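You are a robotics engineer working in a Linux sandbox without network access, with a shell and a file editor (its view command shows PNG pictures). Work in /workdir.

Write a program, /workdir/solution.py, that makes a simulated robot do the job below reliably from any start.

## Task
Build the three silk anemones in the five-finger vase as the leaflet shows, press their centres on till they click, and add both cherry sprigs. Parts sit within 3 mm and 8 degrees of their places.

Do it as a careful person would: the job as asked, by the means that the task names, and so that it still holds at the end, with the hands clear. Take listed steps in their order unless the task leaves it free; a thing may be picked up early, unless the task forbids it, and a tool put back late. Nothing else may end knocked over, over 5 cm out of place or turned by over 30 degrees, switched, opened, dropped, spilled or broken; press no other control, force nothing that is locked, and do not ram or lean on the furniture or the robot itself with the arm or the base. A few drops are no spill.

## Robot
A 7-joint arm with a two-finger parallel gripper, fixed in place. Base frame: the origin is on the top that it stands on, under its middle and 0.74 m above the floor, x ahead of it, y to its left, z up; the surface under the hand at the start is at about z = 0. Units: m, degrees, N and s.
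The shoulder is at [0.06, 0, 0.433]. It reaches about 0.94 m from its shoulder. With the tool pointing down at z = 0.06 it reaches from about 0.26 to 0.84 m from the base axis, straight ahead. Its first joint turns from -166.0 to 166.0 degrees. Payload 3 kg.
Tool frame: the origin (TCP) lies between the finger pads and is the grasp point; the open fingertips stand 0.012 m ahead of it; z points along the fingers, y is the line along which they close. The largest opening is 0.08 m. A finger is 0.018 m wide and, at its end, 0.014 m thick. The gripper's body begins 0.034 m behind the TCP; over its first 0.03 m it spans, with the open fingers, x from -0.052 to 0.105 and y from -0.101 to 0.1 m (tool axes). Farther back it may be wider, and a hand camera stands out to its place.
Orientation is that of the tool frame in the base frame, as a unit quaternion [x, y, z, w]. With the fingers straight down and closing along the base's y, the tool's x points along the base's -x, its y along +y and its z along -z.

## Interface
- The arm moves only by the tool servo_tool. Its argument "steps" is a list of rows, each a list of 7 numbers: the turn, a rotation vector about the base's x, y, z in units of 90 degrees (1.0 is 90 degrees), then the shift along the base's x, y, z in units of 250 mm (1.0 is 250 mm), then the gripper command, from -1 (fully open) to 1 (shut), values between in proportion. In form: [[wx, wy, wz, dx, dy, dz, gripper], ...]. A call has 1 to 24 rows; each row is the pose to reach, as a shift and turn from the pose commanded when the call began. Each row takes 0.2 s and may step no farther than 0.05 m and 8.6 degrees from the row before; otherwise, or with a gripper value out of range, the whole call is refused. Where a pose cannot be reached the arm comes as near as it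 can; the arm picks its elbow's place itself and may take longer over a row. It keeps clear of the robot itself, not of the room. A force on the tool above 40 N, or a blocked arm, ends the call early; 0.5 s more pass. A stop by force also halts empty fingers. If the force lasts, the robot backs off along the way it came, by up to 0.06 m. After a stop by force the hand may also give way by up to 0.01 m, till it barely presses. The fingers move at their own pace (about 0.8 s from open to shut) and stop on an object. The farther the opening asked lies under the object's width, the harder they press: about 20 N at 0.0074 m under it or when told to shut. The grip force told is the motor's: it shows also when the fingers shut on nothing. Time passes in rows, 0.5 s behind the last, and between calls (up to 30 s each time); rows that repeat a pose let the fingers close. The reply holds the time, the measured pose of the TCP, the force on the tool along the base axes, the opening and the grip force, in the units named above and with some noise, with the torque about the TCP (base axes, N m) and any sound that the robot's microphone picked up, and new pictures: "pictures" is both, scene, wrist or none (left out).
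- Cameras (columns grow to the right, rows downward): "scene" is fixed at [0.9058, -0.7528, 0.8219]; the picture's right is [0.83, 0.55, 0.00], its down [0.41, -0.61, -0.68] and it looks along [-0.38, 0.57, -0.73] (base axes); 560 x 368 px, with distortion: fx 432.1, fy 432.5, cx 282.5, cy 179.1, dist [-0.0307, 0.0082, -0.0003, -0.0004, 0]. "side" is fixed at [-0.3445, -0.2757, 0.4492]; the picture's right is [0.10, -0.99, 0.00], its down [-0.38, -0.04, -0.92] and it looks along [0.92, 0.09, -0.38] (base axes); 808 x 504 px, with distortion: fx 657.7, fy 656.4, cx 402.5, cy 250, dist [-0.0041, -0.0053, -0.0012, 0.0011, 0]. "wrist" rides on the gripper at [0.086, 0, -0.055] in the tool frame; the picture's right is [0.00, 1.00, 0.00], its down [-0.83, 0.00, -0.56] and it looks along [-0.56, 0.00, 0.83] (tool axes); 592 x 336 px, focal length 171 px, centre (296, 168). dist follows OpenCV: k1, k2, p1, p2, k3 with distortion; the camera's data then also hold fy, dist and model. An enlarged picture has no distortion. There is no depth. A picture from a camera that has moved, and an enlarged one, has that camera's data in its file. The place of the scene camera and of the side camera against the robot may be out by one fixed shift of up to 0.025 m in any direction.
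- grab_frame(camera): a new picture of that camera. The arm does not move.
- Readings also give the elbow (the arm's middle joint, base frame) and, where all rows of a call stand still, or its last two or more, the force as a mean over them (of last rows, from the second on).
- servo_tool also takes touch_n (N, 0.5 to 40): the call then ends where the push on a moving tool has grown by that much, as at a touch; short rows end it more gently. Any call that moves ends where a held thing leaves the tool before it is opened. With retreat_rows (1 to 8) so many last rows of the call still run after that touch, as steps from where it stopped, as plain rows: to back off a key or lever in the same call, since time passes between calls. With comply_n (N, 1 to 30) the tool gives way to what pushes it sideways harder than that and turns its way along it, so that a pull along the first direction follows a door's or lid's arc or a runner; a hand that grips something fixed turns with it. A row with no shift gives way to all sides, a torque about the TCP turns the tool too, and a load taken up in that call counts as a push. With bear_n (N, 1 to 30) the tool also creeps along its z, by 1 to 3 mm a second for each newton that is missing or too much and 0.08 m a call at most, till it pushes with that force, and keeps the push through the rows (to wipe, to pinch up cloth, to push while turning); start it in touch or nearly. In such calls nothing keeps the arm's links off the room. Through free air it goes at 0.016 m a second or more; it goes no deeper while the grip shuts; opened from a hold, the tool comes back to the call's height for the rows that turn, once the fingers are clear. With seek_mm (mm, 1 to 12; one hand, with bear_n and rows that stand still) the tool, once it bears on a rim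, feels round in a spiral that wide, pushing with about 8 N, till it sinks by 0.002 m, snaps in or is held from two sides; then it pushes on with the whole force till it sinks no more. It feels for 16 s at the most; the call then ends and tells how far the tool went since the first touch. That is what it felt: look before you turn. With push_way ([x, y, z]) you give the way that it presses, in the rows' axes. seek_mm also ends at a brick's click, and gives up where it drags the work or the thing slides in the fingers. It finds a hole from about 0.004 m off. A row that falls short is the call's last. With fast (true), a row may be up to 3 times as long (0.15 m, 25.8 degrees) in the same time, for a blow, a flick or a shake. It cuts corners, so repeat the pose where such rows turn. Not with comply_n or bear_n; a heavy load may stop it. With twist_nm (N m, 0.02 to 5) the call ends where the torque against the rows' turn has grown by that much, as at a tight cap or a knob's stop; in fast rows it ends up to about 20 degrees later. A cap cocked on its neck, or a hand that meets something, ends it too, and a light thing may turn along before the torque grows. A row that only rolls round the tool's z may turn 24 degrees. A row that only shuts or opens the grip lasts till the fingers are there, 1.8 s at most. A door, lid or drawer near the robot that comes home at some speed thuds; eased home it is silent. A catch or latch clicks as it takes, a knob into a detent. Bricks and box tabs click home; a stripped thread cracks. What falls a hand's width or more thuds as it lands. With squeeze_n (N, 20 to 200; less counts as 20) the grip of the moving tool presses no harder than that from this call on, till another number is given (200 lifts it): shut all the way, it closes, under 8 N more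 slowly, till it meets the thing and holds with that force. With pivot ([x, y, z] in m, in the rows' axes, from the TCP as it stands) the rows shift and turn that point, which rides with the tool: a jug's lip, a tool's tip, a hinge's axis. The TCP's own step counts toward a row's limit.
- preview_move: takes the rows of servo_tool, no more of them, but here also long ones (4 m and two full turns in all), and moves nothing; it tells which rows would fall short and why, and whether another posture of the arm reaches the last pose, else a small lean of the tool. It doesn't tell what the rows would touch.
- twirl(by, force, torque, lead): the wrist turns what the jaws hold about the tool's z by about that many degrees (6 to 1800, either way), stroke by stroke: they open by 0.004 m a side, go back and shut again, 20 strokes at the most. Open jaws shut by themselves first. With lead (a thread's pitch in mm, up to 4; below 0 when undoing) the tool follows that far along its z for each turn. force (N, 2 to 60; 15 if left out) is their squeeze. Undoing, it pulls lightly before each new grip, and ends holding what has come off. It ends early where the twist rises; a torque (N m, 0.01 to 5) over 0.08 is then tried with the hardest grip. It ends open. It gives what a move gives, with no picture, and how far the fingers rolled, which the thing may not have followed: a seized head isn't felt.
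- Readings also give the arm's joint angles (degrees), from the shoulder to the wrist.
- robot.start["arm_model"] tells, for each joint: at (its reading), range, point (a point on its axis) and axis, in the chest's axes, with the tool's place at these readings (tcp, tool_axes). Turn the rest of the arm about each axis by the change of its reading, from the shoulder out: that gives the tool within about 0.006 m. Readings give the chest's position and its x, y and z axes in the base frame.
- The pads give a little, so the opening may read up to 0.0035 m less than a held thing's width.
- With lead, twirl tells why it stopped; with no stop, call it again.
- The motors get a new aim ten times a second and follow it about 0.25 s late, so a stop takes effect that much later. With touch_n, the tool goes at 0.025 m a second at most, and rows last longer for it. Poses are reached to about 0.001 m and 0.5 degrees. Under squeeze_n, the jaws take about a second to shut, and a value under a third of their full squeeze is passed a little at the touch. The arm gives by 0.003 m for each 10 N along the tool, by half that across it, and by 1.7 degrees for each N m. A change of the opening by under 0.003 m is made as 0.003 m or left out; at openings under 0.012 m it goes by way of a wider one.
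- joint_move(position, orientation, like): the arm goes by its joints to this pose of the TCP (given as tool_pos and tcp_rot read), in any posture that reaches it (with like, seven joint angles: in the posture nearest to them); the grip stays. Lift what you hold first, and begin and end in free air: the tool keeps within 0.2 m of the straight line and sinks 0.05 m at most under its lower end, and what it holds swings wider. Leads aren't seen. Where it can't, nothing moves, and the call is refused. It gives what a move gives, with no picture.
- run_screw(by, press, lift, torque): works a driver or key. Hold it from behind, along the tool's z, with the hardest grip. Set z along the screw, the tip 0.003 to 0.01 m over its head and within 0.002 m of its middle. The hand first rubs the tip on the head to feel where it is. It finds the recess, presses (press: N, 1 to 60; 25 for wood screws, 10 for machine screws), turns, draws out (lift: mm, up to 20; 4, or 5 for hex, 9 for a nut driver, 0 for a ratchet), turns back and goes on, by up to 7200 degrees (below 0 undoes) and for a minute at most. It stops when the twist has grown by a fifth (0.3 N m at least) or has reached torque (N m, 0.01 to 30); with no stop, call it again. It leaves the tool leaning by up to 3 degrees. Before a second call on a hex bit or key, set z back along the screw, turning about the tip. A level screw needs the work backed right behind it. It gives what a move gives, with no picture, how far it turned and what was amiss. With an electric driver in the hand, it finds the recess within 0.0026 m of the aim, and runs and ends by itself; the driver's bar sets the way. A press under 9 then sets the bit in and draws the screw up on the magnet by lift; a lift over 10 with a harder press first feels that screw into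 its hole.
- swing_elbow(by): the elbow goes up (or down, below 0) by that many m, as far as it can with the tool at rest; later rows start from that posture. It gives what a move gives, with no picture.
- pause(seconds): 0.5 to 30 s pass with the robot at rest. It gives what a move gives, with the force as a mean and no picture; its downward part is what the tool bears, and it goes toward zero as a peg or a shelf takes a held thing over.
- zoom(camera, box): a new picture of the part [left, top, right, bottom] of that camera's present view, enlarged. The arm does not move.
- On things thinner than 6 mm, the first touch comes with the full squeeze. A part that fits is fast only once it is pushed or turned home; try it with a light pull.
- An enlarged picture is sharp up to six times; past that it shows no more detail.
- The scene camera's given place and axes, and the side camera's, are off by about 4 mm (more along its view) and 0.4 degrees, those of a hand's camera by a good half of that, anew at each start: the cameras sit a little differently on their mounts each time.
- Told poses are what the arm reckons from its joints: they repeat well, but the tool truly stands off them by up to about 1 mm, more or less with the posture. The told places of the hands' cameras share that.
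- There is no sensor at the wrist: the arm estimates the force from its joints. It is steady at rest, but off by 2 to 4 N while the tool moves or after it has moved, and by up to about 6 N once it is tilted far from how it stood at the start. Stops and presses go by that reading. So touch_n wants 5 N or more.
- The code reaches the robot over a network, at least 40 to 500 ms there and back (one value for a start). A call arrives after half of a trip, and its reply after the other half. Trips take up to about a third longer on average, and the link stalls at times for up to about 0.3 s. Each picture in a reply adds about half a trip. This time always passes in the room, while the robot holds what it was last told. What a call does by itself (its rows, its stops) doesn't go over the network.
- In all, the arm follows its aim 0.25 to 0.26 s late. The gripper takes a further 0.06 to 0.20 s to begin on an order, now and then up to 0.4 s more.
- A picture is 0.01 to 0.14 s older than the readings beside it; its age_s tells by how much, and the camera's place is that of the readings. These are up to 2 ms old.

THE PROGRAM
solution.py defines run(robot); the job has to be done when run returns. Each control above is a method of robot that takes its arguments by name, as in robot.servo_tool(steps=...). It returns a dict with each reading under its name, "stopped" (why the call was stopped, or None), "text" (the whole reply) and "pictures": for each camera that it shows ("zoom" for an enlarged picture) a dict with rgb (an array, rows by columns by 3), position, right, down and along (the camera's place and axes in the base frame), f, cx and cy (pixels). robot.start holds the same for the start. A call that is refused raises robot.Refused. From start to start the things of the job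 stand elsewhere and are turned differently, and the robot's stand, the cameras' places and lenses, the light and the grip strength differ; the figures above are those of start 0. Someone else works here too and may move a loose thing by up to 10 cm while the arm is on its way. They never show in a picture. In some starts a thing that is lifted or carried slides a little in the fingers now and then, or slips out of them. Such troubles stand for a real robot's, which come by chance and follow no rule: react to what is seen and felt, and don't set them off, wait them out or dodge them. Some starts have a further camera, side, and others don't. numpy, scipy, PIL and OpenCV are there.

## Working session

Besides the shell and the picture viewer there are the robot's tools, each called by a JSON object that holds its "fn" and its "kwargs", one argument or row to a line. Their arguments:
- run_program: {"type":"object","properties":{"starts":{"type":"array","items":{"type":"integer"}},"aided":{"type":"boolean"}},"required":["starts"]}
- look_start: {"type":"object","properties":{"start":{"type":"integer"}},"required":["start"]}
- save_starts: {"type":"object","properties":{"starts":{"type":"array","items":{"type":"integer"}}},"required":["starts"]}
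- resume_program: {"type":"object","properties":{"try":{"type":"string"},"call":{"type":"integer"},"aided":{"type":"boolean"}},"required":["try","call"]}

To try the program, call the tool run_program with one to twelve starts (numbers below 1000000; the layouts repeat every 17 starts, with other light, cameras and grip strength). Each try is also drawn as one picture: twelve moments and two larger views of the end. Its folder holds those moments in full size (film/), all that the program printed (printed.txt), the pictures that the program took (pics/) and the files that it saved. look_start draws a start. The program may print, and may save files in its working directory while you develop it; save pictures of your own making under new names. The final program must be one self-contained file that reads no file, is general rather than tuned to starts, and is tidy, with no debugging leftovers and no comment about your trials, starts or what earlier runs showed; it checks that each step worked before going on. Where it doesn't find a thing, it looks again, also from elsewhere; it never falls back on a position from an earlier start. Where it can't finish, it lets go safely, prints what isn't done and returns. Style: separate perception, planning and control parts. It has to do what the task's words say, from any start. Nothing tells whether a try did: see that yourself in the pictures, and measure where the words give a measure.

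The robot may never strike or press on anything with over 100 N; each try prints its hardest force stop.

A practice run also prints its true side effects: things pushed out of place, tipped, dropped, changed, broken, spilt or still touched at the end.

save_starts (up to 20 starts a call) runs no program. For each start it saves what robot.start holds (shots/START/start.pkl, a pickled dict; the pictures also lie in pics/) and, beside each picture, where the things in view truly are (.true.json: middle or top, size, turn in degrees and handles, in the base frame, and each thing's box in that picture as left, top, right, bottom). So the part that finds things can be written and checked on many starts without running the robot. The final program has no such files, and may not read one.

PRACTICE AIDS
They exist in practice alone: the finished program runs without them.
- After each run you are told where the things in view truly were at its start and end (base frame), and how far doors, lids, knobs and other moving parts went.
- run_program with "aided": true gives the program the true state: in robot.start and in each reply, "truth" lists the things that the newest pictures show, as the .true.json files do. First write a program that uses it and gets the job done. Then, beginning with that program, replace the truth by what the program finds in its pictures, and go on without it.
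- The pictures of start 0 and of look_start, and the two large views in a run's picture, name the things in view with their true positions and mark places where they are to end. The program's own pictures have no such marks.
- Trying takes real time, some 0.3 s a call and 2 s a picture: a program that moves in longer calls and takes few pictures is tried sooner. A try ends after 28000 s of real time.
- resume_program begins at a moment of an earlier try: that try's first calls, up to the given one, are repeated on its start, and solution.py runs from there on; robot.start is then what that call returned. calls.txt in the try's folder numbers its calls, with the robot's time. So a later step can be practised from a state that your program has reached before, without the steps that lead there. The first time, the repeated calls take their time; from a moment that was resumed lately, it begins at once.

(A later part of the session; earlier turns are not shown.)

```bash
cd /workdir && cat dev/src/30_kinematics.py
```

```text
# ======================================================================================
# Planning: the arm's kinematics and its shape
# ======================================================================================

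def spins(axis, angles):
    """Rotations about one axis by many angles."""
    x, y, z = axis
    k = np.array([[0, -z, y], [z, 0, -x], [-y, x, 0]])
    angles = np.asarray(angles)[..., None, None]
    return np.eye(3) + np.sin(angles) * k + (1 - np.cos(angles)) * (k @ k)


def apply(rotations, vectors):
    return (rotations @ np.asarray(vectors)[..., None])[..., 0]


def swing(axis, start, end):
    """Angle about the axis that turns start towards end."""
    start, end = (v - np.multiply.outer(v @ axis, axis) for v in (start, end))
    return np.arctan2(np.cross(start, end) @ axis, np.sum(start * end, -1))


def swings_to_dot(axis, vector, other, value):
    """Both angles about the axis after which vector . other is the value; NaN if none."""
    fixed = (vector @ axis) * (other @ axis)
    size = np.linalg.norm(np.cross(vector, axis), axis=-1) * np.linalg.norm(np.cross(other, axis), axis=-1)
    ratio = (value - fixed) / np.maximum(size, 1e-12)
    spread = np.where(np.abs(ratio) <= 1, np.arccos(np.clip(ratio, -1, 1)), np.nan)
    middle = swing(axis, vector, other)
    return middle + spread, middle - spread


class Kinematics:
    """Forward and inverse kinematics from the arm's own description; angles in radians."""

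    SQUARE = np.radians([0.0, 0.0, 0.0, 90.0, 0.0, 90.0, 0.0])   # upper arm up, forearm level
    ROLLS = np.radians(np.arange(-204.0, 119.0, 4.0))
    # Spheres round the links in the square posture: link, middle from the shoulder, radius.
    SPHERES = np.array([
        (0, 0.0, 0.0, -0.305, 0.074), (0, 0.0, 0.0, -0.27, 0.078), (0, 0.0, 0.0, -0.235, 0.078),
        (0, -0.07, 0.0, -0.29, 0.085), (0, 0.0, 0.0, -0.195, 0.075),
        (0, 0.0, 0.0, -0.15, 0.07), (1, 0.0, -0.02, -0.08, 0.064), (1, 0.0, -0.03, 0.0, 0.063),
        (1, 0.0, -0.075, 0.0, 0.06), (2, 0.0, 0.03, 0.0, 0.063), (2, 0.0, 0.075, 0.0, 0.06),
        (2, 0.0, 0.02, 0.08, 0.064), (2, 0.0, 0.0, 0.16, 0.062),
        (3, 0.0, 0.0, 0.23, 0.065), (3, 0.083, 0.06, 0.316, 0.062), (4, 0.083, -0.06, 0.316, 0.062),
        (4, 0.17, 0.0, 0.398, 0.065), (5, 0.24, 0.0, 0.398, 0.06), (5, 0.3, 0.05, 0.398, 0.05),
        (5, 0.35, 0.08, 0.398, 0.04), (5, 0.4, 0.085, 0.398, 0.04), (5, 0.4665, 0.078, 0.398, 0.056),
        (5, 0.4665, 0.035, 0.398, 0.056), (6, 0.4665, -0.005, 0.398, 0.056),
        (6, 0.51, -0.005, 0.398, 0.056), (6, 0.5545, 0.0, 0.435, 0.05), (6, 0.5545, 0.0, 0.385, 0.05)])
    TRUNK, FOREARM = slice(0, 13), slice(18, None)

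    def __init__(self, start):
        model = start["arm_model"]
        chest = Pose(np.array(start["chest position"]), np.array(start["chest axes"]).T)
        self.limits = np.radians(model["range"])
        self.rest = np.radians(model["at"])
        self.points = chest.to_base(model["point"])
        self.axes = unit(np.array(model["axis"]) @ chest.R.T)
        self.tool = Pose(chest.to_base(model["tcp"]), chest.R @ np.array(model["tool_axes"]).T)
        R, t = self.links(self.SQUARE)
        self.tool = Pose(R[7] @ self.tool.p + t[7], R[7] @ self.tool.R)
        self.points, self.axes = apply(R[:7], self.points) + t[:7], apply(R[:7], self.axes)
        self.rest = self.SQUARE
        self.shoulder, self.elbow, self.wrist = self.points[[1, 3, 5]]

    def links(self, q):
        """Turn and shift of the base and of each link."""
        q = np.asarray(q)
        R, t = [np.broadcast_to(np.eye(3), q.shape[:-1] + (3, 3))], [np.zeros(q.shape[:-1] + (3,))]
        for i in range(7):
            step = spins(self.axes[i], q[..., i] - self.rest[i])
            t.append(t[-1] + apply(R[-1], self.points[i] - step @ self.points[i]))
            R.append(R[-1] @ step)
        return np.stack(R, -3), np.stack(t, -2)

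    def forward(self, q):
        R, t = self.links(q)
        return Pose(R[..., 7, :, :] @ self.tool.p + t[..., 7, :], R[..., 7, :, :] @ self.tool.R)

    def spheres(self, q):
        R, t = self.links(q)
        link = self.SPHERES[:, 0].astype(int)
        return apply(R[..., link, :, :], self.shoulder + self.SPHERES[:, 1:4]) + t[..., link, :]

    def inverse(self, pose, margin=np.radians(1.5), rolls=ROLLS):
        """The postures that reach the pose, one row each, sampled over the last joint."""
        a, shoulder, wrist = self.axes, self.shoulder, self.wrist
        whole = pose.R @ self.tool.R.T
        undo = spins(a[6], -rolls)
        R = whole @ undo
        centre = pose.p + (self.points[6] + undo @ (wrist - self.points[6]) - self.tool.p) @ whole.T
        upper, fore = shoulder - self.elbow, wrist - self.elbow
        span = np.sum((centre - shoulder) ** 2, -1)
        bends = swings_to_dot(a[3], fore, upper, (upper @ upper + fore @ fore - span) / 2)
        seen = apply(np.swapaxes(R, -1, -2), shoulder - centre)
        found = []
        for q4 in bends:
            R4 = spins(a[3], q4)
            held = self.elbow + np.swapaxes(R4, -1, -2) @ upper - wrist
            for q6 in swings_to_dot(a[5], seen, a[4], held @ a[4]):
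                R6 = spins(a[5], q6)
                q5 = swing(a[4], apply(R6, seen), held)
                R123 = R @ np.swapaxes(R4 @ spins(a[4], q5) @ R6, -1, -2)
                arm = R123 @ a[2]
                for q2 in swings_to_dot(a[1], a[2], a[0], arm @ a[0]):
                    R2 = spins(a[1], q2)
                    q1 = swing(a[0], R2 @ a[2], arm)
                    rest = np.swapaxes(spins(a[0], q1) @ R2, -1, -2) @ R123
                    q3 = swing(a[2], a[1], rest @ a[1])
                    found.append(np.stack([q1, q2, q3, q4, q5, q6, rolls], -1))
        q = np.concatenate(found) + self.SQUARE
        middle = self.limits.mean(1)
        q = (q - middle + np.pi) % (2 * np.pi) - np.pi + middle
        return q[np.all((q > self.limits[:, 0] + margin) & (q < self.limits[:, 1] - margin), 1)]

    def strain(self, q):
        """Low for an upright, untwisted posture that is far from the joints' ends."""
        room = np.minimum(q - self.limits[:, 0], self.limits[:, 1] - q)
        tight = np.maximum(0, 1 - room / np.radians(10)) ** 2
        stretched = np.maximum(0, 1 - (q[..., 3] - np.radians(27)) / np.radians(25)) ** 2
        lean = np.sin(q[..., 1]) * np.sin(q[..., 2])
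        return 0.25 * q[..., 2] ** 2 + 6 * lean ** 2 + 0.6 * q[..., 4] ** 2 + tight.sum(-1) + stretched


def hand_boxes(opening):
    """The hand as boxes in the tool frame: low corner and high corner. The first two are the pads."""
    y = opening / 2
    fingers = [((-0.009, y, -0.009), (0.009, y + 0.015, 0.012)),
               ((-0.0105, y, -0.02), (0.0105, y + 0.023, -0.005)),
               ((-0.0105, y, -0.036), (0.0105, y + 0.027, -0.018))]
    boxes = []
    for low, high in fingers:
        boxes += [(low, high), ((low[0], -high[1], low[2]), (high[0], -low[1], high[2]))]
    return np.array(boxes + [
        ((-0.021, -0.102, -0.125), (0.021, 0.104, -0.034)), ((-0.031, -0.05, -0.11), (0.031, 0.05, -0.06)),
        ((-0.053, -0.03, -0.082), (-0.02, 0.03, -0.044)), ((0.074, -0.014, -0.085), (0.107, 0.014, -0.046)),
        ((0.02, -0.007, -0.102), (0.08, 0.007, -0.068)), ((-0.044, -0.044, -0.17), (0.044, 0.044, -0.106)),
        ((0.0, -0.086, -0.152), (0.075, 0.0, -0.106))])


CORNERS = np.array([(i, j, k) for i in (0, 1) for j in (0, 1) for k in (0, 1)])


def box_gaps(boxes, points):
    """Distance from each point to the nearest of the boxes."""
    best = np.full(points.shape[:-1], np.inf, np.float32)
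    coordinates = np.moveaxis(points, -1, 0).astype(np.float32, order="C")
    for box in boxes.astype(np.float32):
        np.minimum(best, sum((x - np.clip(x, low, high)) ** 2 for x, low, high in zip(coordinates, *box)), out=best)
    return np.sqrt(best)


@dataclass
class Load:
    """A held part, in tool axes."""
    kind: Kind
    held: Spot

    @cached_property
    def points(self):
        return np.vstack([circle(self.held.at(height), self.held.axis, radius, 12)
                          for height, radius in self.kind.outline])

    def gaps(self, points):
        height = (points - self.held.foot) @ self.held.axis
        out = np.linalg.norm(points - self.held.at(height), axis=-1)
        return np.min([np.hypot(np.maximum(out - max(a, b), 0), height - np.clip(height, low, high))
                       for (low, a), (high, b) in zip(self.kind.outline, self.kind.outline[1:])], 0)


STAND = ((-0.24, -0.13, 0.07), (0.155, 0.22, 0.1))   # the plate that carries the arm, as a box


def robot_stand():
    """The plate that carries the arm and the round foot under it, as spheres."""
    low, high = np.array(STAND) + [[0.004], [-0.004]]
    length, width, thickness = np.diag(high - low)
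    sides = [sheet(corner, edge, thickness, 0.012) for corner, edge in
             ((low, length), (low, width), (low + width, length), (low + length, width))]
    top = sheet(low + 0.011, length * 0.94, width * 0.94, 0.024)
    foot = circle(np.array([0.0, 0.0, 0.035]), UP, 0.105, 36)
    mast = segment([-0.19, 0.17, 0.1], [-0.19, 0.17, 0.9], 0.04)
    return np.vstack([balls(np.vstack(sides), 0.007), balls(top, 0.018), balls(foot, 0.03), balls(mast, 0.04)])


class Space:
    """Obstacles (spheres, walls, the table top and the arm's stand) and the gaps that the robot keeps from them."""

    ARM_MARGIN = 0.012       # extra room for the links, as the arm picks its elbow's place itself
    OWN_MARGIN = 0.03        # the arm stops by itself when it comes this near its own trunk
    TABLE_CREDIT = 0.004     # the table's height is known better than the places of things

    def __init__(self, kinematics, spheres, walls=(), table=None):
        self.kin, self.walls, self.table = kinematics, list(walls), table
        self.spheres = np.vstack([robot_stand(), np.reshape(spheres, (-1, 4))])

    def _near(self, points, reach):
        points = points.reshape(-1, 3)
        centres = self.spheres[:, :3]
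        inside = np.all((centres > points.min(0) - reach) & (centres < points.max(0) + reach), 1)
        return self.spheres[inside]

    def hand_gap(self, poses, opening, load=None, low_pads=False):
        """Least gap of the hand and its load for each of many poses."""
        boxes = hand_boxes(opening)
        own = np.vstack([*boxes[:, CORNERS, np.arange(3)]] + ([load.points] if load else []))
        bounds = np.array([(own.min(0), own.max(0))])
        corners = poses.p[:, None] + own @ np.swapaxes(poses.R, 1, 2)
        gap = corners[:, 16 if low_pads else 0:, 2].min(1) + self.TABLE_CREDIT
        for point, normal in self.walls:
            gap = np.minimum(gap, ((corners - point) @ normal).min(1))
        for at in range(0, len(gap), 32):
            some = slice(at, at + 32)
            near = self._near(corners[some], 0.06)
            if len(near):
                local = (near[:, :3] - poses.p[some, None]) @ poses.R[some]
                gaps = box_gaps(bounds, local) - near[:, 3]
                close = gaps < 0.05
                exact = np.minimum(box_gaps(boxes, local[close]), load.gaps(local[close]) if load else np.inf)
                gaps[close] = exact - np.broadcast_to(near[:, 3], close.shape)[close]
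                gap[some] = np.minimum(gap[some], gaps.min(1))
        return np.minimum(gap, 0.05)

    def arm_gap(self, q, opening=0.08):
        """Least gap of the links from the room, and of the hand and forearm from the trunk."""
        kin = self.kin
        centres, radii = kin.spheres(q), kin.SPHERES[:, 4]
        trunk, moving = centres[:, kin.TRUNK], centres[:, kin.TRUNK.stop:]
        sizes = radii[kin.TRUNK.stop:] + self.ARM_MARGIN
        gap = (moving[..., 2] - sizes).min(1)
        for point, normal in self.walls:
            gap = np.minimum(gap, ((moving - point) @ normal - sizes).min(1))
        near = self._near(moving, 0.13)
        if len(near):
            apart = (cdist(moving.reshape(-1, 3), near[:, :3]) - near[:, 3]).min(1)
            gap = np.minimum(gap, (apart.reshape(len(q), -1) - sizes).min(1))
        apart = np.linalg.norm(centres[:, kin.FOREARM, None] - trunk[:, None], axis=-1)
        gap = np.minimum(gap, (apart - radii[kin.FOREARM, None] - radii[kin.TRUNK]).min((1, 2)) - self.OWN_MARGIN)
        tool = kin.forward(q)
        own = box_gaps(hand_boxes(opening), (trunk - tool.p[:, None]) @ tool.R) - radii[kin.TRUNK]
        return np.minimum(np.minimum(gap, own.min(1) - 0.8 * self.OWN_MARGIN), 0.05)

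    def gap(self, q, opening, load=None):
        return np.minimum(self.arm_gap(q, opening), self.hand_gap(self.kin.forward(q), opening, load))

    def sight_gap(self, eyes, target):
        """How far the line from each eye to its target, or to the one target, passes from the obstacles."""
        near = self._near(np.vstack([eyes, target]), 0.04)
        if not len(near):
            return np.full(len(eyes), 0.05)
        way, rel = eyes - target, near[:, None, :3] - target
        share = np.clip(np.sum(rel * way, -1) / np.sum(way * way, 1), 0, 1)
        return (np.linalg.norm(rel - share[..., None] * way, axis=-1) - near[:, 3:]).min(0)

    def hazard(self, points):
        """How likely a part that drops from each point is to go over the table's edge, or on or against a thing."""
        scatter = 0.025 + 0.2 * np.maximum(points[..., 2], 0)
        apart = cKDTree(self.spheres[:, :2]).query(points[..., :2])[0]
        return np.exp(-np.maximum(self.table.room(points), 0) / scatter) + 0.25 * np.exp(-apart / scatter)

    def posture(self, poses, opening, near, need=0.003):
        """The best posture at the first pose from which the arm can follow the others: (cost, q)."""
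        kin = self.kin
        q = kin.inverse(poses[0])
        if not len(q):
            return None
        cost = kin.strain(q) + 0.03 * np.sum((q - near) ** 2, 1)
        best = np.argsort(cost)[:24]
        q, cost = q[best], cost[best]
        gap = self.arm_gap(q, opening)
        for pose in poses[1:]:
            later = kin.inverse(pose)
            if not len(later):
                return None
            apart = np.abs(q[:, None] - later)
            apart[..., [0, 2]] *= np.clip(np.abs(q[:, None, 1:2]) * 2, 0.3, 1)
            apart = apart.max(2)
            travel = apart.min(1)
            # Where the joints have far to go, the arm may as well swing its elbow the other way.
            likely = apart <= np.maximum(np.minimum(2.5 * travel - 0.3, 0.8), travel)[:, None]
            gaps = np.full(len(later), np.inf)
            gaps[likely.any(0)] = self.arm_gap(later[likely.any(0)], opening)
            gap = np.minimum(gap, np.where(likely, gaps, np.inf).min(1))
            cost = (cost + 0.5 * kin.strain(later[apart.argmin(1)])
                    + np.where(travel < 0.45, (np.maximum(travel - 0.22, 0) / 0.1) ** 2, np.inf))
        cost = np.where(gap >= need, cost + np.maximum(0, 1 - gap / 0.025) ** 2, np.inf)
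        return (cost.min(), q[cost.argmin()]) if np.isfinite(cost.min()) else None


class PathPlanner:
    """A short way through joint space between two postures that keeps a margin from things."""

    LEVERS = np.array([0.7, 0.7, 0.4, 0.5, 0.3, 0.35, 0.12])   # the most that a radian moves the hand

    def __init__(self, space, opening, load, start, goal, margin):
        self.space, self.kin, self.opening, self.load, self.margin = space, space.kin, opening, load, margin
        self.ends = np.array([start, goal])
        self.end_poses, self.end_gaps = self.kin.forward(self.ends), space.gap(self.ends, opening, load)

    def _clear(self, q):
        """Near an end that stands closer to things than the margin, that much gap will do."""
        tool, ends = self.kin.forward(q), self.end_poses
        apart = (np.linalg.norm(tool.p[:, None] - ends.p, axis=-1)
                 + 0.1 * np.linalg.norm(tool.R[:, None] - ends.R, axis=(2, 3)))
        need = np.minimum(self.margin, (self.end_gaps + 5 * self.margin * apart).min(1) - 0.002)
        return self.space.gap(q, self.opening, self.load) >= need

    def _steps(self, a, b):
        return np.linspace(a, b, int(np.abs(b - a) @ self.LEVERS / 0.015) + 3)

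    def _free(self, a, b):
        q = self._steps(a, b)
        return self._clear(q[2::6]).all() and self._clear(q).all()

    def _nearest(self, pose, q):
        """The posture at the pose that is most like this one, in a list; empty if there is none."""
        options = self.kin.inverse(pose, np.radians(2.5))
        return list(options[np.argsort(np.sum((options - q) ** 2, 1) + 0.3 * self.kin.strain(options))[:1]])

    def _lifted(self, q):
        pose = self.kin.forward(q)
        out = unit((pose.p - self.kin.shoulder) * [1, 1, 0])
        reach = (pose.p - self.kin.shoulder) @ out
        upright = frame_about(-pose.R[:, 2]).T @ pose.R
        found = []
        for height in (0.05, 0.1, 0.16, 0.23, 0.32):
            ease = out * np.clip(np.clip(reach, 0.38, 0.65) - reach, -height, height)
            for option in (pose.shifted(UP * height), pose.shifted(-pose.R[:, 2] * height),
                           pose.shifted(UP * height + ease), Pose(pose.p + UP * height + ease, upright)):
                found += self._nearest(option, q) if option.p[2] < 0.56 else []
        return found

    def _lengths(self, nodes):
        places = self.kin.forward(nodes).p
        return (np.linalg.norm((nodes[:, None] - nodes) * [1, 1, 0.6, 0.8, 0.5, 0.6, 0.3], axis=-1)
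                + 4 * np.linalg.norm(places[:, None] - places, axis=-1) + 0.25)

    def _shortest(self, between):
        """The shortest free way from end to end over any of these postures."""
        between = np.reshape(between, (-1, 7))
        nodes = np.vstack([self.ends, between[self._clear(between)]]) if len(between) else self.ends
        length, checked = self._lengths(nodes), set()
        for _ in range(120):
            cost, before = dijkstra(length, indices=0, return_predecessors=True)
            if not np.isfinite(cost[1]):
                return None
            way = [1]
            while way[0] != 0:
                way.insert(0, before[way[0]])
            for i, j in zip(way, way[1:]):
                if (i, j) not in checked and not self._free(nodes[i], nodes[j]):
                    length[i, j] = length[j, i] = 0
                    break
                checked.add((i, j))
            else:
                return list(nodes[way])
        return None

    def _grow(self, tree, target, most):
        """Grow a tree (a list of ways from its root) towards a posture; the new way, if any."""
        way = min(tree, key=lambda way: np.abs(way[-1] - target) @ self.LEVERS)
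        q = self._steps(way[-1], target)[1:most]
        count = np.append(self._clear(q), False).argmin()
        if count:
            tree.append(way + [q[count - 1]])
        return tree[-1] if count else None

    def _explored(self):
        """A way found by growing random trees from both ends, then straightened."""
        random, trees = np.random.default_rng(0), [[[q]] for q in self.ends]
        for round_ in range(500):
            side = round_ % 2
            middle = self.ends[0] + random.random() * (self.ends[1] - self.ends[0])
            target = middle + random.normal([0, -0.3, 0, -0.3, 0, 0.3, 0], [0.5, 0.4, 0.3, 0.4, 0.3, 0.5, 0.9])
            here = self._grow(trees[side], np.clip(target, *(self.kin.limits + [0.05, -0.05]).T), 12)
            there = here and self._grow(trees[1 - side], here[-1], None)
            if there and np.allclose(there[-1], here[-1]):
                way = there + here[-2::-1] if side else here + there[-2::-1]
                return self._straightened(way, random)
        return None

    def _straightened(self, way, random):
        for _ in range(80):
            i, j = np.sort(random.integers(0, len(way) - 1, 2))
            a, b = (way[k] + random.random() * (way[k + 1] - way[k]) for k in (i, j))
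            if j > i and self._free(a, b):
                way = way[:i + 1] + [a, b] + way[j + 1:]
        kept = [0]
        while kept[-1] < len(way) - 1:
            kept.append(next((j for j in range(len(way) - 1, kept[-1] + 1, -1)
                              if self._free(way[kept[-1]], way[j])), kept[-1] + 1))
        return [way[k] for k in kept]

    def _hops(self, a, b):
        """Split a straight joint move till the tool stays near its straight line."""
        p = self.kin.forward(np.linspace(a, b, 9)).p
        bulge = np.linalg.norm(p - np.linspace(p[0], p[-1], 9), axis=1).max()
        if bulge < 4 * self.margin and p[:, 2].min() > min(p[0, 2], p[-1, 2]) - 0.025 and np.abs(b - a).max() < 2.4:
            return [b]
        return self._hops(a, (a + b) / 2) + self._hops((a + b) / 2, b)

    def _way(self, trail):
        """The postures to pass through; the trail shows the way out of a corner."""
        way = self._shortest([])
        if way is not None:
            return way
        lifted = [q for end in self.ends for q in self._lifted(end) if self._free(end, q)]
        aside = [end + np.eye(7)[0] * swing for end in self.ends for swing in (-0.7, -0.35, 0.35, 0.7)]
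        return (self._shortest(lifted)
                or self._shortest(lifted + aside + [q for side in aside for q in self._lifted(side)[2::4]])
                or self._shortest(lifted + trail[-25:])
                or self._explored())

    def plan(self, trail):
        """The postures to go to one by one, the goal last; None if there is no way."""
        way = self._way(trail)
        return way and [q for a, b in zip(way, way[1:]) for q in self._hops(a, b)]


class CarryPlanner(PathPlanner):
    """A way on which a load comes to little harm if it drops: low, over free table and in short, slow hops."""

    HOP = 0.04

    def _places(self, q):
        tool = self.kin.forward(q)
        return tool.p + tool.R @ self.load.held.foot

    def _lengths(self, nodes):
        places = self._places(np.linspace(nodes[:, None], nodes, 7))
        runs = np.linalg.norm(np.diff(places, axis=0), axis=-1)
        return super()._lengths(nodes) + 60 * np.sum(runs * self.space.hazard((places[1:] + places[:-1]) / 2), 0)

    def _sheltered(self):
        """Postures beside the straight way, most of them nearer to the table's middle."""
        table, ends, found = self.space.table, self._places(self.ends), []
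        low, high = np.sort(ends[:, 2])
        for share in (0.0, 0.25, 0.5, 0.75, 1.0):
            q, place = (pair[0] + share * (pair[1] - pair[0]) for pair in (self.ends, ends))
            R, inward = self.kin.forward(q).R, -np.sign(table.local(place)[1]) * table.across
            for aside, height in product((-0.07, 0.0, 0.08, 0.16), (low, (low + high) / 2, high + 0.01, high + 0.1)):
                target = place * [1, 1, 0] + inward * aside + UP * height
                found += self._nearest(Pose(target - R @ self.load.held.foot, R), q)
        return found

    def _way(self, trail):
        way = super()._way(trail)
        if way is None or np.linalg.norm(np.subtract(*self._places(self.ends))) < 2 * self.HOP:
            return way
        return self._shortest(way[1:-1] + self._sheltered()) or way

    def _hops(self, a, b):
        run = np.linalg.norm(np.diff(self._places(np.linspace(a, b, 9)), axis=0), axis=1).sum()
        q = np.linspace(a, b, int(run / self.HOP) + 2)
        return [hop for a, b in zip(q, q[1:]) for hop in PathPlanner._hops(self, a, b)]


def find_way(space, opening, load, start, goal, trail):
    for margin in (0.022, 0.008):
        way = (CarryPlanner if load else PathPlanner)(space, opening, load, start, goal, margin).plan(trail)
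        if way:
            return way
    return None
```

```bash
cd /workdir && cat dev/src/34_plans.py; cat dev/dbg.py; cat dev/mkres.py; cat dev/rep.py
```

```text
# ======================================================================================
# Planning: views, grasps and placings
# ======================================================================================

YAWS = np.radians(np.arange(0.0, 360.0, 10.0))
HOVER = 0.045
FINE_DEPTHS = np.linspace(0.0, 0.0013, 4)


@dataclass
class Plan:
    """A pose in free air with its posture, and the pose that the hand goes on to from there."""
    cost: float
    q: np.ndarray
    ready: Pose
    work: Pose


@dataclass
class Grasp:
    """The tool's rotations that take a part, and where it will lie in tool axes: for all of them or for each."""
    held: Spot
    turns: np.ndarray


def pose_holding(held, target, near):
    """The tool's pose that puts a spot given in tool axes on the target, turned least from near."""
    axis = near @ held.axis
    R = turn(unit(np.cross(axis, target.axis)) * np.radians(angle_between(axis, target.axis))) @ near
    return Pose(target.foot - R @ held.foot, R)


def up_in_tool(pitch):
    return UP @ tool_rotation(0.0, pitch)


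def pitch_of(held):
    """The tool's pitch at which the held part stands upright."""
    return np.degrees(np.arctan2(-held.axis[0], -held.axis[2]))


def pad_stretch(pitch, height):
    """The two ends of the pads' stretch that lies this high over their lowest corner, in tool axes."""
    pad = sheet(np.array([-0.009, 0, -0.009]), [0.018, 0, 0], [0, 0, 0.021], 0.0005)
    above = pad @ up_in_tool(pitch)
    stretch = pad[np.abs(above - above.min() - height) < 0.0004]
    return stretch[[stretch[:, 0].argmin(), stretch[:, 0].argmax()]]


def grasps_of(part):
    """The ways to take a part that stands upright, lies on its side or is upside down."""
    kind, spot = part.kind, part.spot
    if spot.axis[2] > 0.5:
        return [Grasp(Spot(-up_in_tool(pitch) * (kind.hold + 0.012 * np.cos(np.radians(pitch))
                                                 + 0.009 * abs(np.sin(np.radians(pitch)))), up_in_tool(pitch)),
                      tool_rotation(YAWS, pitch, spot.axis))
                for pitch in (0, -10, 10, -20, 20, -30, -40, -44, -48) + (30, 40) * (kind in RODS)]
    if spot.axis[2] < -0.5:
        ways = [(pitch, tool_rotation(YAWS, pitch, -spot.axis)) for pitch in (-45, -35, 0)]
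    else:
        yaw = np.arctan2(spot.axis[1], spot.axis[0])
        ways = [(pitch, tool_rotation([yaw + side], pitch)) for pitch in (-45, -30, -15, 0, 20) for side in (0, np.pi)]
    height = np.clip(spot.at(kind.waist)[2] - 0.001, 0.002, 0.009)
    return [Grasp(Spot(pad_stretch(pitch, height).mean(0) - spot.axis @ turns[0] * kind.waist, spot.axis @ turns[0]),
                  turns) for pitch, turns in ways]


def edge_grasps_of(part):
    """Ways to take a small part with the very edges of the pads; only good for moving it on the table."""
    kind, found = part.kind, []
    height = np.clip(part.spot.at(kind.waist)[2] - 0.002, 0.002, 0.005)
    for beyond, pitch in product((-0.002, 0.12 * kind.radius, 0.25 * kind.radius), (0, -20, 20, -35, -48, -54, 27)):
        ends, turns = pad_stretch(pitch, height), tool_rotation(YAWS, pitch)
        axes = part.spot.axis @ turns
        found += [Grasp(Spot(end + unit(end - other) * beyond - axes * kind.waist, axes), turns)
                  for end, other in (ends, ends[::-1])]
    return [] if kind in RODS else found


def release_pitch(kind, held):
    """The tool's pitch for leaving a part on the table: a rod lying, the rest so that they end upright."""
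    pitch = pitch_of(held)
    if kind in RODS:
        return np.clip(pitch - np.copysign(90, pitch), -45, 25)
    return 45 if pitch > 55 else np.clip(pitch, -45, 25)


def lowest_height(up):
    """The tool's height at which the hand is just clear of the table; up is given in tool axes."""
    return 0.002 - (hand_boxes(0.0)[:, CORNERS, np.arange(3)] @ up).min()


def open_width(kind):
    return min(0.08, max(0.024, kind.widths[1] + 0.012))


def least_depth(kind):
    """How far the part's foot has to be under its entry before it may be let go."""
    return 0.011 if kind in RODS else 0.0025 if kind in (SMALL_RING, CENTRE) else 0.005


def repeats(turns, failed):
    """How many of the failed rotations each of these is like; endless for one that has failed twice."""
    traces = np.einsum("aij,bij->ab", turns, np.reshape(failed, (-1, 3, 3)))
    return np.where((traces > 2.96).sum(1) < 2, (traces > 2.4).sum(1), np.inf)


def crowding(gap, roomy):
    return np.maximum(0, 1 - gap / roomy) ** 2


class Planner:
    """Chooses among the ways to hold the hand: in reach, clear of things, with a free view."""

    def __init__(self, kinematics, mount):
        self.kin, self.mount = kinematics, mount

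    def _best(self, space, ready, work, costs, opening, near):
        best = None
        for i in np.argsort(costs):
            if not np.isfinite(costs[i]) or (best and costs[i] >= best.cost - 0.05):
                break
            poses = [Pose(pose.p[i], pose.R[i]) for pose in (ready, work) if pose]
            posture = space.posture(poses, opening, near)
            if posture and (best is None or costs[i] + posture[0] < best.cost):
                best = Plan(costs[i] + posture[0], posture[1], poses[0], poses[-1])
        return best

    def _sight(self, space, poses, target):
        return space.sight_gap(poses.p + poses.R @ self.mount.p, target)

    def overhead(self, space, under, target, outward, near, opening, load):
        """The camera high over a place, or as near it as the arm reaches well, aimed at the target
        with the picture's long side along outward."""
        rel = (under - self.kin.shoulder) * [1, 1, 0]
        aside = rel - outward * (rel @ outward)
        rel = aside + outward * max(rel @ outward, np.sqrt(max(0.3 ** 2 - aside @ aside, 0)))
        under = self.kin.shoulder * [1, 1, 0] + unit(rel) * min(np.linalg.norm(rel), 0.6)
        yaw = np.arctan2(outward[1], outward[0]) + np.radians([90, -90, 90, -90])
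        eyes = under + np.outer([0.47, 0.47, 0.52, 0.52], UP)
        sight = target - eyes
        R = tool_rotation(yaw, np.degrees(np.arctan2(np.sum(sight * heading(yaw), 1), -sight[:, 2])) - 20)
        poses = Pose(eyes - R @ self.mount.p, R)
        costs = np.where(space.hand_gap(poses, opening, load) > 0.02, 0.0, np.inf)
        return self._best(space, poses, None, costs, opening, near)

    def view(self, space, target, distance, yaws, slants, near, opening, load, costs):
        """A pose that shows the target from one of these yaws, each at its cost, and slants (degrees from upright)."""
        aheads = (35, 25, 45)     # of the line of sight, against the tool's axis
        yaw, slant, ahead = (a.ravel() for a in np.meshgrid(yaws, slants, aheads, indexing="ij"))
        R = tool_rotation(yaw, slant - ahead)
        eyes = target + distance * (UP * np.cos(np.radians(slant))[:, None]
                                    - heading(yaw) * np.sin(np.radians(slant))[:, None])
        poses = Pose(eyes - R @ self.mount.p, R)
        sight = np.array([space.sight_gap(eye[None], eye + 0.8 * (target - eye))[0] for eye in eyes])
        costs = (np.repeat(costs, len(slants) * len(aheads)) + 2 * crowding(sight, 0.02)
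                 + 0.01 * (np.abs(slant - slants[0]) + np.abs(ahead - aheads[0])))
        free = (space.hand_gap(poses, opening, load) > 0.02) & (sight > 0)
        return self._best(space, poses, None, np.where(free, costs, np.inf), opening, near)

    def grasp(self, space, part, grasp, near, failed=()):
        """The hand over the part and round it; the space holds everything but the part."""
        kind, spot, R = part.kind, part.spot, grasp.turns
        work = Pose(spot.foot - apply(R, grasp.held.foot), R)
        back = np.broadcast_to(spot.axis, work.p.shape) if part.sunk else unit(UP - R[:, :, 2])
        ready, opening = work.shifted(back * HOVER), open_width(kind)
        gaps = np.min([space.hand_gap(work.shifted(back * HOVER * share), opening, low_pads=True)
                       for share in (0, 0.5, 1)], 0)
        seen = spot.at(0.05 if kind is SPRIG else kind.height - 0.006) + UP * 0.004
        costs = 3 * crowding(gaps, 0.02) + 2 * repeats(R, failed) + sum(
            2 * crowding(self._sight(space, poses, seen), 0.012) for poses in (ready, work))
        return self._best(space, ready, work, np.where(gaps > 0.003, costs, np.inf), opening, near)

    def _waiting(self, kind, held):
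        """Where the entry lies in tool axes while the part waits, so that the camera looks down on it
        past the part."""
        eye = self.mount.p - held.foot
        height = eye @ held.axis
        out = np.linalg.norm(eye - height * held.axis)
        wait = max(0.018 if kind in RODS else 0.025, 0.75 * out - height)
        aside = 0.0
        for above, radius in ((0, 0.008),) if kind in RODS else kind.outline:
            share = (above + wait) / (height + wait)
            if share < 0.8:
                aside = max(aside, (radius + 0.007 - out * share) / (1 - share))
        return held.foot - held.axis * wait + unit(eye - height * held.axis) * aside, wait

    def placing(self, space, kind, held, entry, depths, near, failed, squeeze):
        """The held part near an entry (a pin's tip or a tube's mouth), and as deep as it may go.

        Depths are those of its foot under the entry: the least at which it may be let go, and where
        it sits home. The opened fingers may come closer to things than they should by squeeze.
        """
        R = frame_about(entry.axis) @ turn(YAWS[:, None] * UP) @ frame_about(held.axis).T
        level, (waiting, wait) = Pose(entry.foot - R @ held.foot, R), self._waiting(kind, held)
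        ready, width, load = Pose(entry.foot - R @ waiting, R), open_width(kind), Load(kind, held)

        def gaps_at(deep, opening):
            return space.hand_gap(level.shifted(-entry.axis * deep), opening)
        gaps = np.min([space.hand_gap(poses, width, load) for poses in (ready, level.shifted(entry.axis * wait))]
                      + [gaps_at(deep, width) + squeeze for deep in (-wait / 2, depths[0])], 0)
        depth, goes = np.full(len(YAWS), -1.0), gaps > 0.001
        for deep, opening, room in ([(deep, np.mean(kind.widths), 0.001) for deep in depths[0] + FINE_DEPTHS]
                                    + [(deep, width, 0.005) for deep in np.linspace(*depths, 5)[1:]]):
            goes &= gaps_at(deep, opening) > room
            depth[goes] = deep
        sight = np.minimum(*(self._sight(space, ready, target)
                             for target in (entry.at(0.004), ready.p + R @ held.foot)))
        costs = (3 * crowding(gaps, 0.015) + (depths[1] - depth) * 20 + 3 * crowding(sight, 0.008) + 8 * (sight < 0.002)
                 + crowding(self._sight(space, level, entry.at(0.004)), 0.008) + 3 * repeats(R, failed))
        work = level.shifted(-entry.axis * depth[:, None])
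        return self._best(space, ready, work, np.where(depth > 0, costs, np.inf), width, near)

    def pressing(self, space, top, near):
        """The shut fingertips over a top, and on it."""
        for pitch in (0, -10, 10, -20, -30):
            R = tool_rotation(YAWS, pitch, top.axis)
            work = Pose(top.at(-0.009) + R[:, :, 2] * -0.021, R)
            ready = work.shifted(top.axis * 0.04)
            gaps = np.minimum(space.hand_gap(ready, 0.0), space.hand_gap(work, 0.0))
            costs = 3 * crowding(gaps, 0.015) + 3 * crowding(self._sight(space, ready, top.at(0.004)), 0.008)
            plan = self._best(space, ready, work, np.where(gaps > 0.002, costs, np.inf), 0.0, near)
            if plan:
                return plan
        return None

    def setting_down(self, space, table, kind, held, near):
        """The held part over a free place well inside the table, and as low there as the hand goes."""
        pitch, here = release_pitch(kind, held), self.kin.forward(near).p
        up, load = up_in_tool(pitch), Load(kind, held)
        height = max(0.001 - (load.points @ up).min(), lowest_height(up))
        places = table.grid(0.03).points().reshape(-1, 3)
        reach = np.linalg.norm((places - self.kin.shoulder)[:, :2], axis=1)
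        free = (cdist(places, space.spheres[:, :3]) - space.spheres[:, 3]).min(1)
        costs = (4 * crowding(free, 0.13) + 6 * crowding(table.room(places), 0.22) + ((reach - 0.52) / 0.2) ** 2
                 + np.linalg.norm(places - here, axis=1))
        R = tool_rotation(YAWS, pitch)
        for place in places[np.argsort(costs)[:12]]:
            work = Pose(np.tile(place + UP * height, (len(YAWS), 1)), R)
            gaps = space.hand_gap(work.shifted(UP * 0.015), open_width(kind), load)
            plan = self._best(space, work.shifted(UP * HOVER), work,
                              np.where(gaps > 0.012, crowding(gaps, 0.02), np.inf), open_width(kind), near)
            if plan:
                return plan
        return None


# ---------------- development hooks ----------------
import pickle as _pk, time as _t, traceback as _tb, re as _re, sys as _sys
np.set_printoptions(precision=2, suppress=True, linewidth=200)
_N = {'pic': 0, 'call': -1, 'job': None}
_LOG = open('log.txt', 'w')
def _log(*a): print(f"[{_N['call']}]", *a, file=_LOG, flush=True)
_zoom0 = Arm._zoom
def _zoom1(self, *a):
    p = _zoom0(self, *a); _N['pic'] += 1; _N['call'] += 1; p.n = _N['pic']
    d = dict(p.data); d['rgb'] = cv2.imencode('.png', np.asarray(d['rgb']))[1]
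    _pk.dump((d, p.tool.p, p.tool.R, p.opening, p.error, p.cast), open(f"p{p.n:03d}.pkl", 'wb'))
    return p
Arm._zoom = _zoom1
_read0 = Arm._read
def _read1(self, r):
    _read0(self, r); _N['call'] += 1; _N['truth'] = r.get('truth') or _N.get('truth')
    t = r['text']
    t = _re.sub('the force on the tool changed by as much.*', 'TOUCH', t)
    rest = [l for l in t.split('\n') if not _re.match(r'(stops so far|joints allow|mean force|clock|tool_pos|tcp_rot|contact_force|moment|grip_width|gripper_force|joint angles|elbow|chest)', l) and l.strip()]
    if rest and _N['call'] > 0: _log('   ~', ' | '.join(rest)[:260], 'F', self.force)
Arm._read = _read1
_run0 = Fit.run
def _run1(self, radius):
    _run0(self, radius)
    who = _sys._getframe(1).f_code.co_name + '<' + _sys._getframe(2).f_code.co_name
    x = self.x * self.spread
    _log('  fit', who, [getattr(p, 'n', 0) for p in self.pictures], 'sup %.2f vis %.2f' % (self.support, self.visible), x[:3] * 1e3, np.degrees(x[3:6]), *([np.round(self.supports, 2)] if len(self.pictures) > 1 else []), *((x[6:9] * 1e3, np.degrees(x[9:])) if self.spread[6:].any() else ()))
    for p in self.pictures:
        im = p.rgb.copy()
        for e in self._edges(p):
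            for u, v in p.project(e.points): cv2.circle(im, (int(u), int(v)), 0, (255, 0, 255) if e.rough else (255, 255, 0), -1)
        cv2.putText(im, f"{getattr(p, 'n', 0)} {who} {self.support:.2f}", (4, 328), 0, 0.5, (255, 255, 0), 1)
        cv2.imwrite(f"f{getattr(p, 'n', 0):03d}.png", im[:, :, ::-1])
    return self
Fit.run = _run1
def _wrap(name, before=None, after=None):
    cls = next((c for c in (Job, Lookout, Mover) if hasattr(c, name)), None)
    f = getattr(cls, name)
    def g(self, *a, **k):
        if before: _log(name, before(self, *a, **k))
        try: r = f(self, *a, **k)
        except Trouble as e:
            if not getattr(e, 'seen', 0): _log('!!', name, type(e).__name__, e); e.seen = 1
            raise
        out = after and after(self, r)
        if out: _log(*((out,) if out.startswith('!!') else (name, '->', out)))
        return r
    setattr(cls, name, g)
def _state(self, step):
    _pk.dump(_dump(self), open(f"state{_N['call']:04d}.pkl", 'wb'))
    return f"{step.tube} {step.kind.name} {step.colour} cpu {_t.process_time():.0f}"
def _dump(j):
    s = j.scene
    P = lambda p: (p.kind.name, p.colour, p.spot.foot, p.spot.axis, p.sunk)
    return dict(table=vars(s.table), **{k: getattr(s, k) and (getattr(s, k).middle, getattr(s, k).yaw) for k in ('vase', 'rack', 'leaflet')},
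                loose=[P(p) for p in s.loose], stacks=[[P(p) for p in st] for st in s.stacks], err=j.arm.camera_error, q=j.arm.q, cast=j.arm.cast)
_wrap('do_step', _state, lambda j, r: r and f"!! GAVE UP {r}")
_loose = lambda j, r: '; '.join(f"{p} {(p.spot.foot[:2]*1e3).round()}" + ('' if p.spot.axis[2] > 0.9 else f" ax {p.spot.axis.round(1)}") for p in j.scene.loose)
_wrap('survey', None, lambda j, r: _loose(j, r) + f" vase {j.scene.vase}")
_wrap('pick', lambda j, p, plan, *a: f"{p} {p.spot.foot*1e3} pitch {pitch_of(p.spot.in_tool(plan.work)):.0f} cost {plan.cost:.2f} q {np.degrees(plan.q).round()}", lambda j, r: j.mover.held and f"w {j.arm.opening*1e3:.1f} held {j.mover.held.foot*1e3} {j.mover.held.axis}")
_wrap('measure_held', None, lambda j, r: '!! held not seen' if r is None else ('!! slid ' if r > 0.004 else '') + f"{r*1e3:.1f} w {j.arm.opening*1e3:.1f} held {j.mover.held.foot*1e3} {j.mover.held.axis}")
_wrap('set_down', lambda j: f"!! {j.mover.part}")
for _n in ('place', 'press', 'travel', 'take', 'check_hold', 'bring', 'shift', 'overview'): _wrap(_n)
for _n in ('measure_entry', 'still_holds', 'sees_home', 'insert', 'release', 'locate_vase', 'reach'): _wrap(_n, None, lambda j, r, n=_n: not r and f"!! {n} false")
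_wrap('find', lambda j, k, c, near=None: f"!! {c} {k.name} {near}", lambda j, r: f"{r}"); _wrap('look_again', lambda j, **k: '!!', _loose)
_wrap('examine', lambda j, k, c, place: place * 1e3)
_runjob = run
class _Proxy:
    def __init__(s, r): s.r = r
    def __getattr__(s, n):
        f = getattr(s.r, n)
        if n in ('start', 'Refused'): return f
        def g(**k):
            try: out = f(**k)
            except s.r.Refused as e:
                _log('REFUSED', n, str(e)[:60], np.round(k.get('like', 0))); raise
            if n in ('grab_frame', 'preview_move'): _N['call'] += 1
            if n == 'joint_move':
                d = np.array(out['joint angles']) - k['like']
                if np.abs(d[[1, 3, 5]]).max() > 8 or np.abs(d).max() > 30: _log('   posture off', np.round(k['like']), np.round(d))
            return out
        return g
def run(robot):
    try: _runjob(_Proxy(robot))
    except Exception: _log(_tb.format_exc()[-1500:]); print('EXC', _tb.format_exc()[-60:])
"""mkres.py run call : solution.py that goes on from the state saved at that call"""
import sys,base64,subprocess,glob,re
run,call=sys.argv[1],int(sys.argv[2])
raw=open(f'/workdir/runs/{run}/state{call:04d}.pkl','rb').read()
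open('/workdir/dev/res.py','w').write(f'''
import base64 as _b64
_ST = _pk.loads(_b64.b64decode({base64.b64encode(raw)!r}))
_N['call'] += {call} - 2
def _prep(j):
    st, s = _ST, j.scene
    K = {{k.name: k for k in (LONG_STEM, SHORT_STEM, SPRIG, CALYX, LARGE_RING, SMALL_RING, CENTRE)}}
    s.table = Table(st['table']['middle'], st['table']['yaw'])
    for k, c in (('vase', Vase), ('rack', Rack), ('leaflet', Leaflet)): setattr(s, k, st[k] and c(*st[k]))
    P = lambda p: Part(K[p[0]], p[1], Spot(p[2], p[3]), p[4])
    s.loose = [P(p) for p in st['loose']]; s.stacks = [[P(p) for p in x] for x in st['stacks']]
    j.arm.camera_error, j.arm.cast = st['err'], st['cast']
    done = [x for x in STEPS if j.placed(x)]; f = j.do_step
    j.do_step = lambda x: None if x in done or {len(sys.argv) > 3} and STEPS.index(x) >= len(done) + {int(sys.argv[3]) if len(sys.argv) > 3 else 0} else f(x)
Job.prepare = _prep
_runjob = lambda robot: Job(_Shim(robot)).run()
''')
subprocess.run('cd /workdir; dev/build.sh dev/dbg.py dev/shim.py dev/res.py '+' '.join(sys.argv[4:]),shell=True)
"""rep.py run... : short report of events in the runs' logs"""
import sys,glob,re
for r in sys.argv[1:]:
  for d in sorted(glob.glob(f'/workdir/runs/{int(r):03d}_*' if r.isdigit() else f'/workdir/runs/{r}')):
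    L=open(d+'/log.txt').read().split('\n'); step=''; out=[]; low=[]; last=None
    for l in L:
        m=re.match(r'\[(\d+)\] (.*)',l)
        if not m: continue
        n,t=m.groups(); t=t.strip()
        if t.startswith('do_step '): step=t[8:].split(' cpu')[0]; continue
        bad='!!' in t or t.startswith(('FALLEN','Traceback','posture off')) or ('heard' in t and 'snap' not in t) or (t.startswith('~') and 'TOUCH' not in t and 'snap' not in t)
        if t.startswith('DEPTH'):
            v=[float(x) for x in re.findall(r'-?\d+\.\d+',t)]; bad=v[1]-v[0]>2.5
        if t.startswith('PRESS'): bad=not t.startswith(('PRESS 12','PRESS 16'))
        m=re.match(r'fit (\S+) (\[.*?\]) sup (\S+)',t)
        if m and float(m[3])<0.45 and not re.search('fit_held|fit_fallen',m[1]): low.append(f"{m[1].replace('fit_','').replace('measure','m').replace('part<','')}{m[2]}{m[3]}")
        if bad:
            t=re.sub(r' +',' ',t.replace('!! ','').replace('; the commanded pose is now the measured one',''))[:90]
            if step!=last: out.append(f"\n  {step}:"); last=step
            out.append(f" [{n}] {t};")
    print(d.split('/')[-1], '' if 'Traceback' not in '\n'.join(L) else L[-3][:120], ''.join(out))
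    if low: print('  low:',' '.join(low))
```

```bash
cd /workdir && grep -h "blocked\|leant\|would meet" runs/0[45]*/log.txt | cut -c1-300 | head -20; ls runs/059_start128 | grep state | tail -3; awk -v a=604 -v b=625 -F'[][]' '$2>=a && $2<=b' runs/059_start128/log.txt | cut -c1-260
```

```text
[550]    ~ the forearm leant on something, up to 6 N F [-0.3  0.  -1.3]
[551]    ~ the forearm leant on something, up to 8 N F [ 0.5  0.  -1. ]
[552]    ~ the forearm leant on something, up to 8 N F [0.5 0.  0.7]
[553]    ~ the forearm leant on something, up to 7 N F [ 0.1  0.1 -0.5]
[554]    ~ the forearm leant on something, up to 6 N F [ 0.5 -0.6 -1. ]
[573]    ~ the forearm leant on something, up to 4 N F [-0.2 -0.6 -1. ]
[659]    ~ the forearm leant on something, up to 6 N F [ 0.1  0.2 -0.8]
[773]    ~ the forearm leant on something, up to 5 N F [0.  2.5 0. ]
[774]    ~ the forearm leant on something, up to 6 N F [-0.2  1.3  1.9]
[775]    ~ the forearm leant on something, up to 4 N F [ 0.7  1.6 -1.3]
[776]    ~ the forearm leant on something, up to 6 N F [ 0.1 -0.2 -0.9]
[795]    ~ the forearm leant on something, up to 5 N F [ 0.1 -0.7  1.4]
[801]    ~ the forearm leant on something, up to 5 N F [-1.2 -0.5 -0.9]
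[803]    ~ the forearm leant on something, up to 7 N F [-0.1  1.8 -0.7]
[831]    ~ the forearm leant on something, up to 8 N F [-0.8 -1.6 -0.2]
[834]    ~ the forearm leant on something, up to 5 N F [ 0.2 -0.4 -0.4]
[858]    ~ the forearm leant on something, up to 5 N F [ 0.1 -0.2 -0.5]
[877]    ~ the forearm leant on something, up to 14 N F [ 0.2 -0.1 -1.9]
[878]    ~ the forearm leant on something, up to 16 N F [ 0.3  0.4 -1.5]
[881]    ~ the forearm leant on something, up to 7 N F [-0.1 -1.6 -0.3]
state0523.pkl
state0566.pkl
state0604.pkl
[604] do_step 3 sprig pink cpu 93
[604] pick sprig [ 269.41 -162.44    6.  ] pitch -10 cost 3.24 q [  17.    8.  -27.  172.   76.   -6. -176.]
[609]   fit fit_part<fit_at [131] sup 0.71 vis 0.65 [-1.58 -0.27  0.  ] [-0.13 -0.06  0.  ]
[610]    ~ the upper arm leant on something, up to 167 N | hardest press of base, trunk or arm so far: 165 N | stopped in row 1: the arm was blocked (upper arm on something outside); the commanded pose is now the measured one F [ 0.2  0.4 -1.9]
[611]    ~ the upper arm leant on something, up to 19 N | hardest press of base, trunk or arm so far: 165 N | stopped in row 2: the arm was blocked; the commanded pose is now the measured one F [0.3 0.7 0.6]
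[612]    ~ the upper arm leant on something, up to 354 N | hardest press of base, trunk or arm so far: 348 N | stopped in row 6: the arm was blocked (upper arm on something outside); the commanded pose is now the measured one F [0.7 2.2 0.9]
[612] !! pick Missing the sprig isn't where it should be
[612] find !! pink sprig [ 0.27 -0.16  0.06]
[613]    ~ hardest press of base, trunk or arm so far: 348 N F [-0.9  2.3  0.8]
[614]    ~ hardest press of base, trunk or arm so far: 348 N F [2.6 0.1 0.6]
[615] find -> True
[615] pick sprig [ 269.41 -162.44    6.  ] pitch -10 cost 4.22 q [-18.   3.  -3. 168. 102.   4.  56.]
[616]    ~ hardest press of base, trunk or arm so far: 348 N F [2.7 0.5 0.7]
[617]    ~ hardest press of base, trunk or arm so far: 348 N F [0.5 0.5 1.6]
[618]    ~ hardest press of base, trunk or arm so far: 348 N F [ 0.6  2.  -0.9]
[619]    ~ hardest press of base, trunk or arm so far: 348 N F [ 0.   1.7 -1. ]
[620]   fit fit_part<fit_at [133] sup 0.65 vis 0.65 [-2.11 -1.19  0.01] [-0.44 -0.04  0.  ]
[621]    ~ hardest press of base, trunk or arm so far: 348 N F [0.7 1.4 0.2]
[622]    ~ hardest press of base, trunk or arm so far: 348 N F [-0.4  0.8  1.1]
[623]   fit fit_part<fit_at [134] sup 0.84 vis 0.80 [-0.06 -0.32  0.  ] [ 0.37 -0.36  0.  ]
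[624]    ~ hardest press of base, trunk or arm so far: 348 N F [0.6 0.5 1.1]
[625]    ~ hardest press of base, trunk or arm so far: 348 N F [0.8 0.5 0.7]
```

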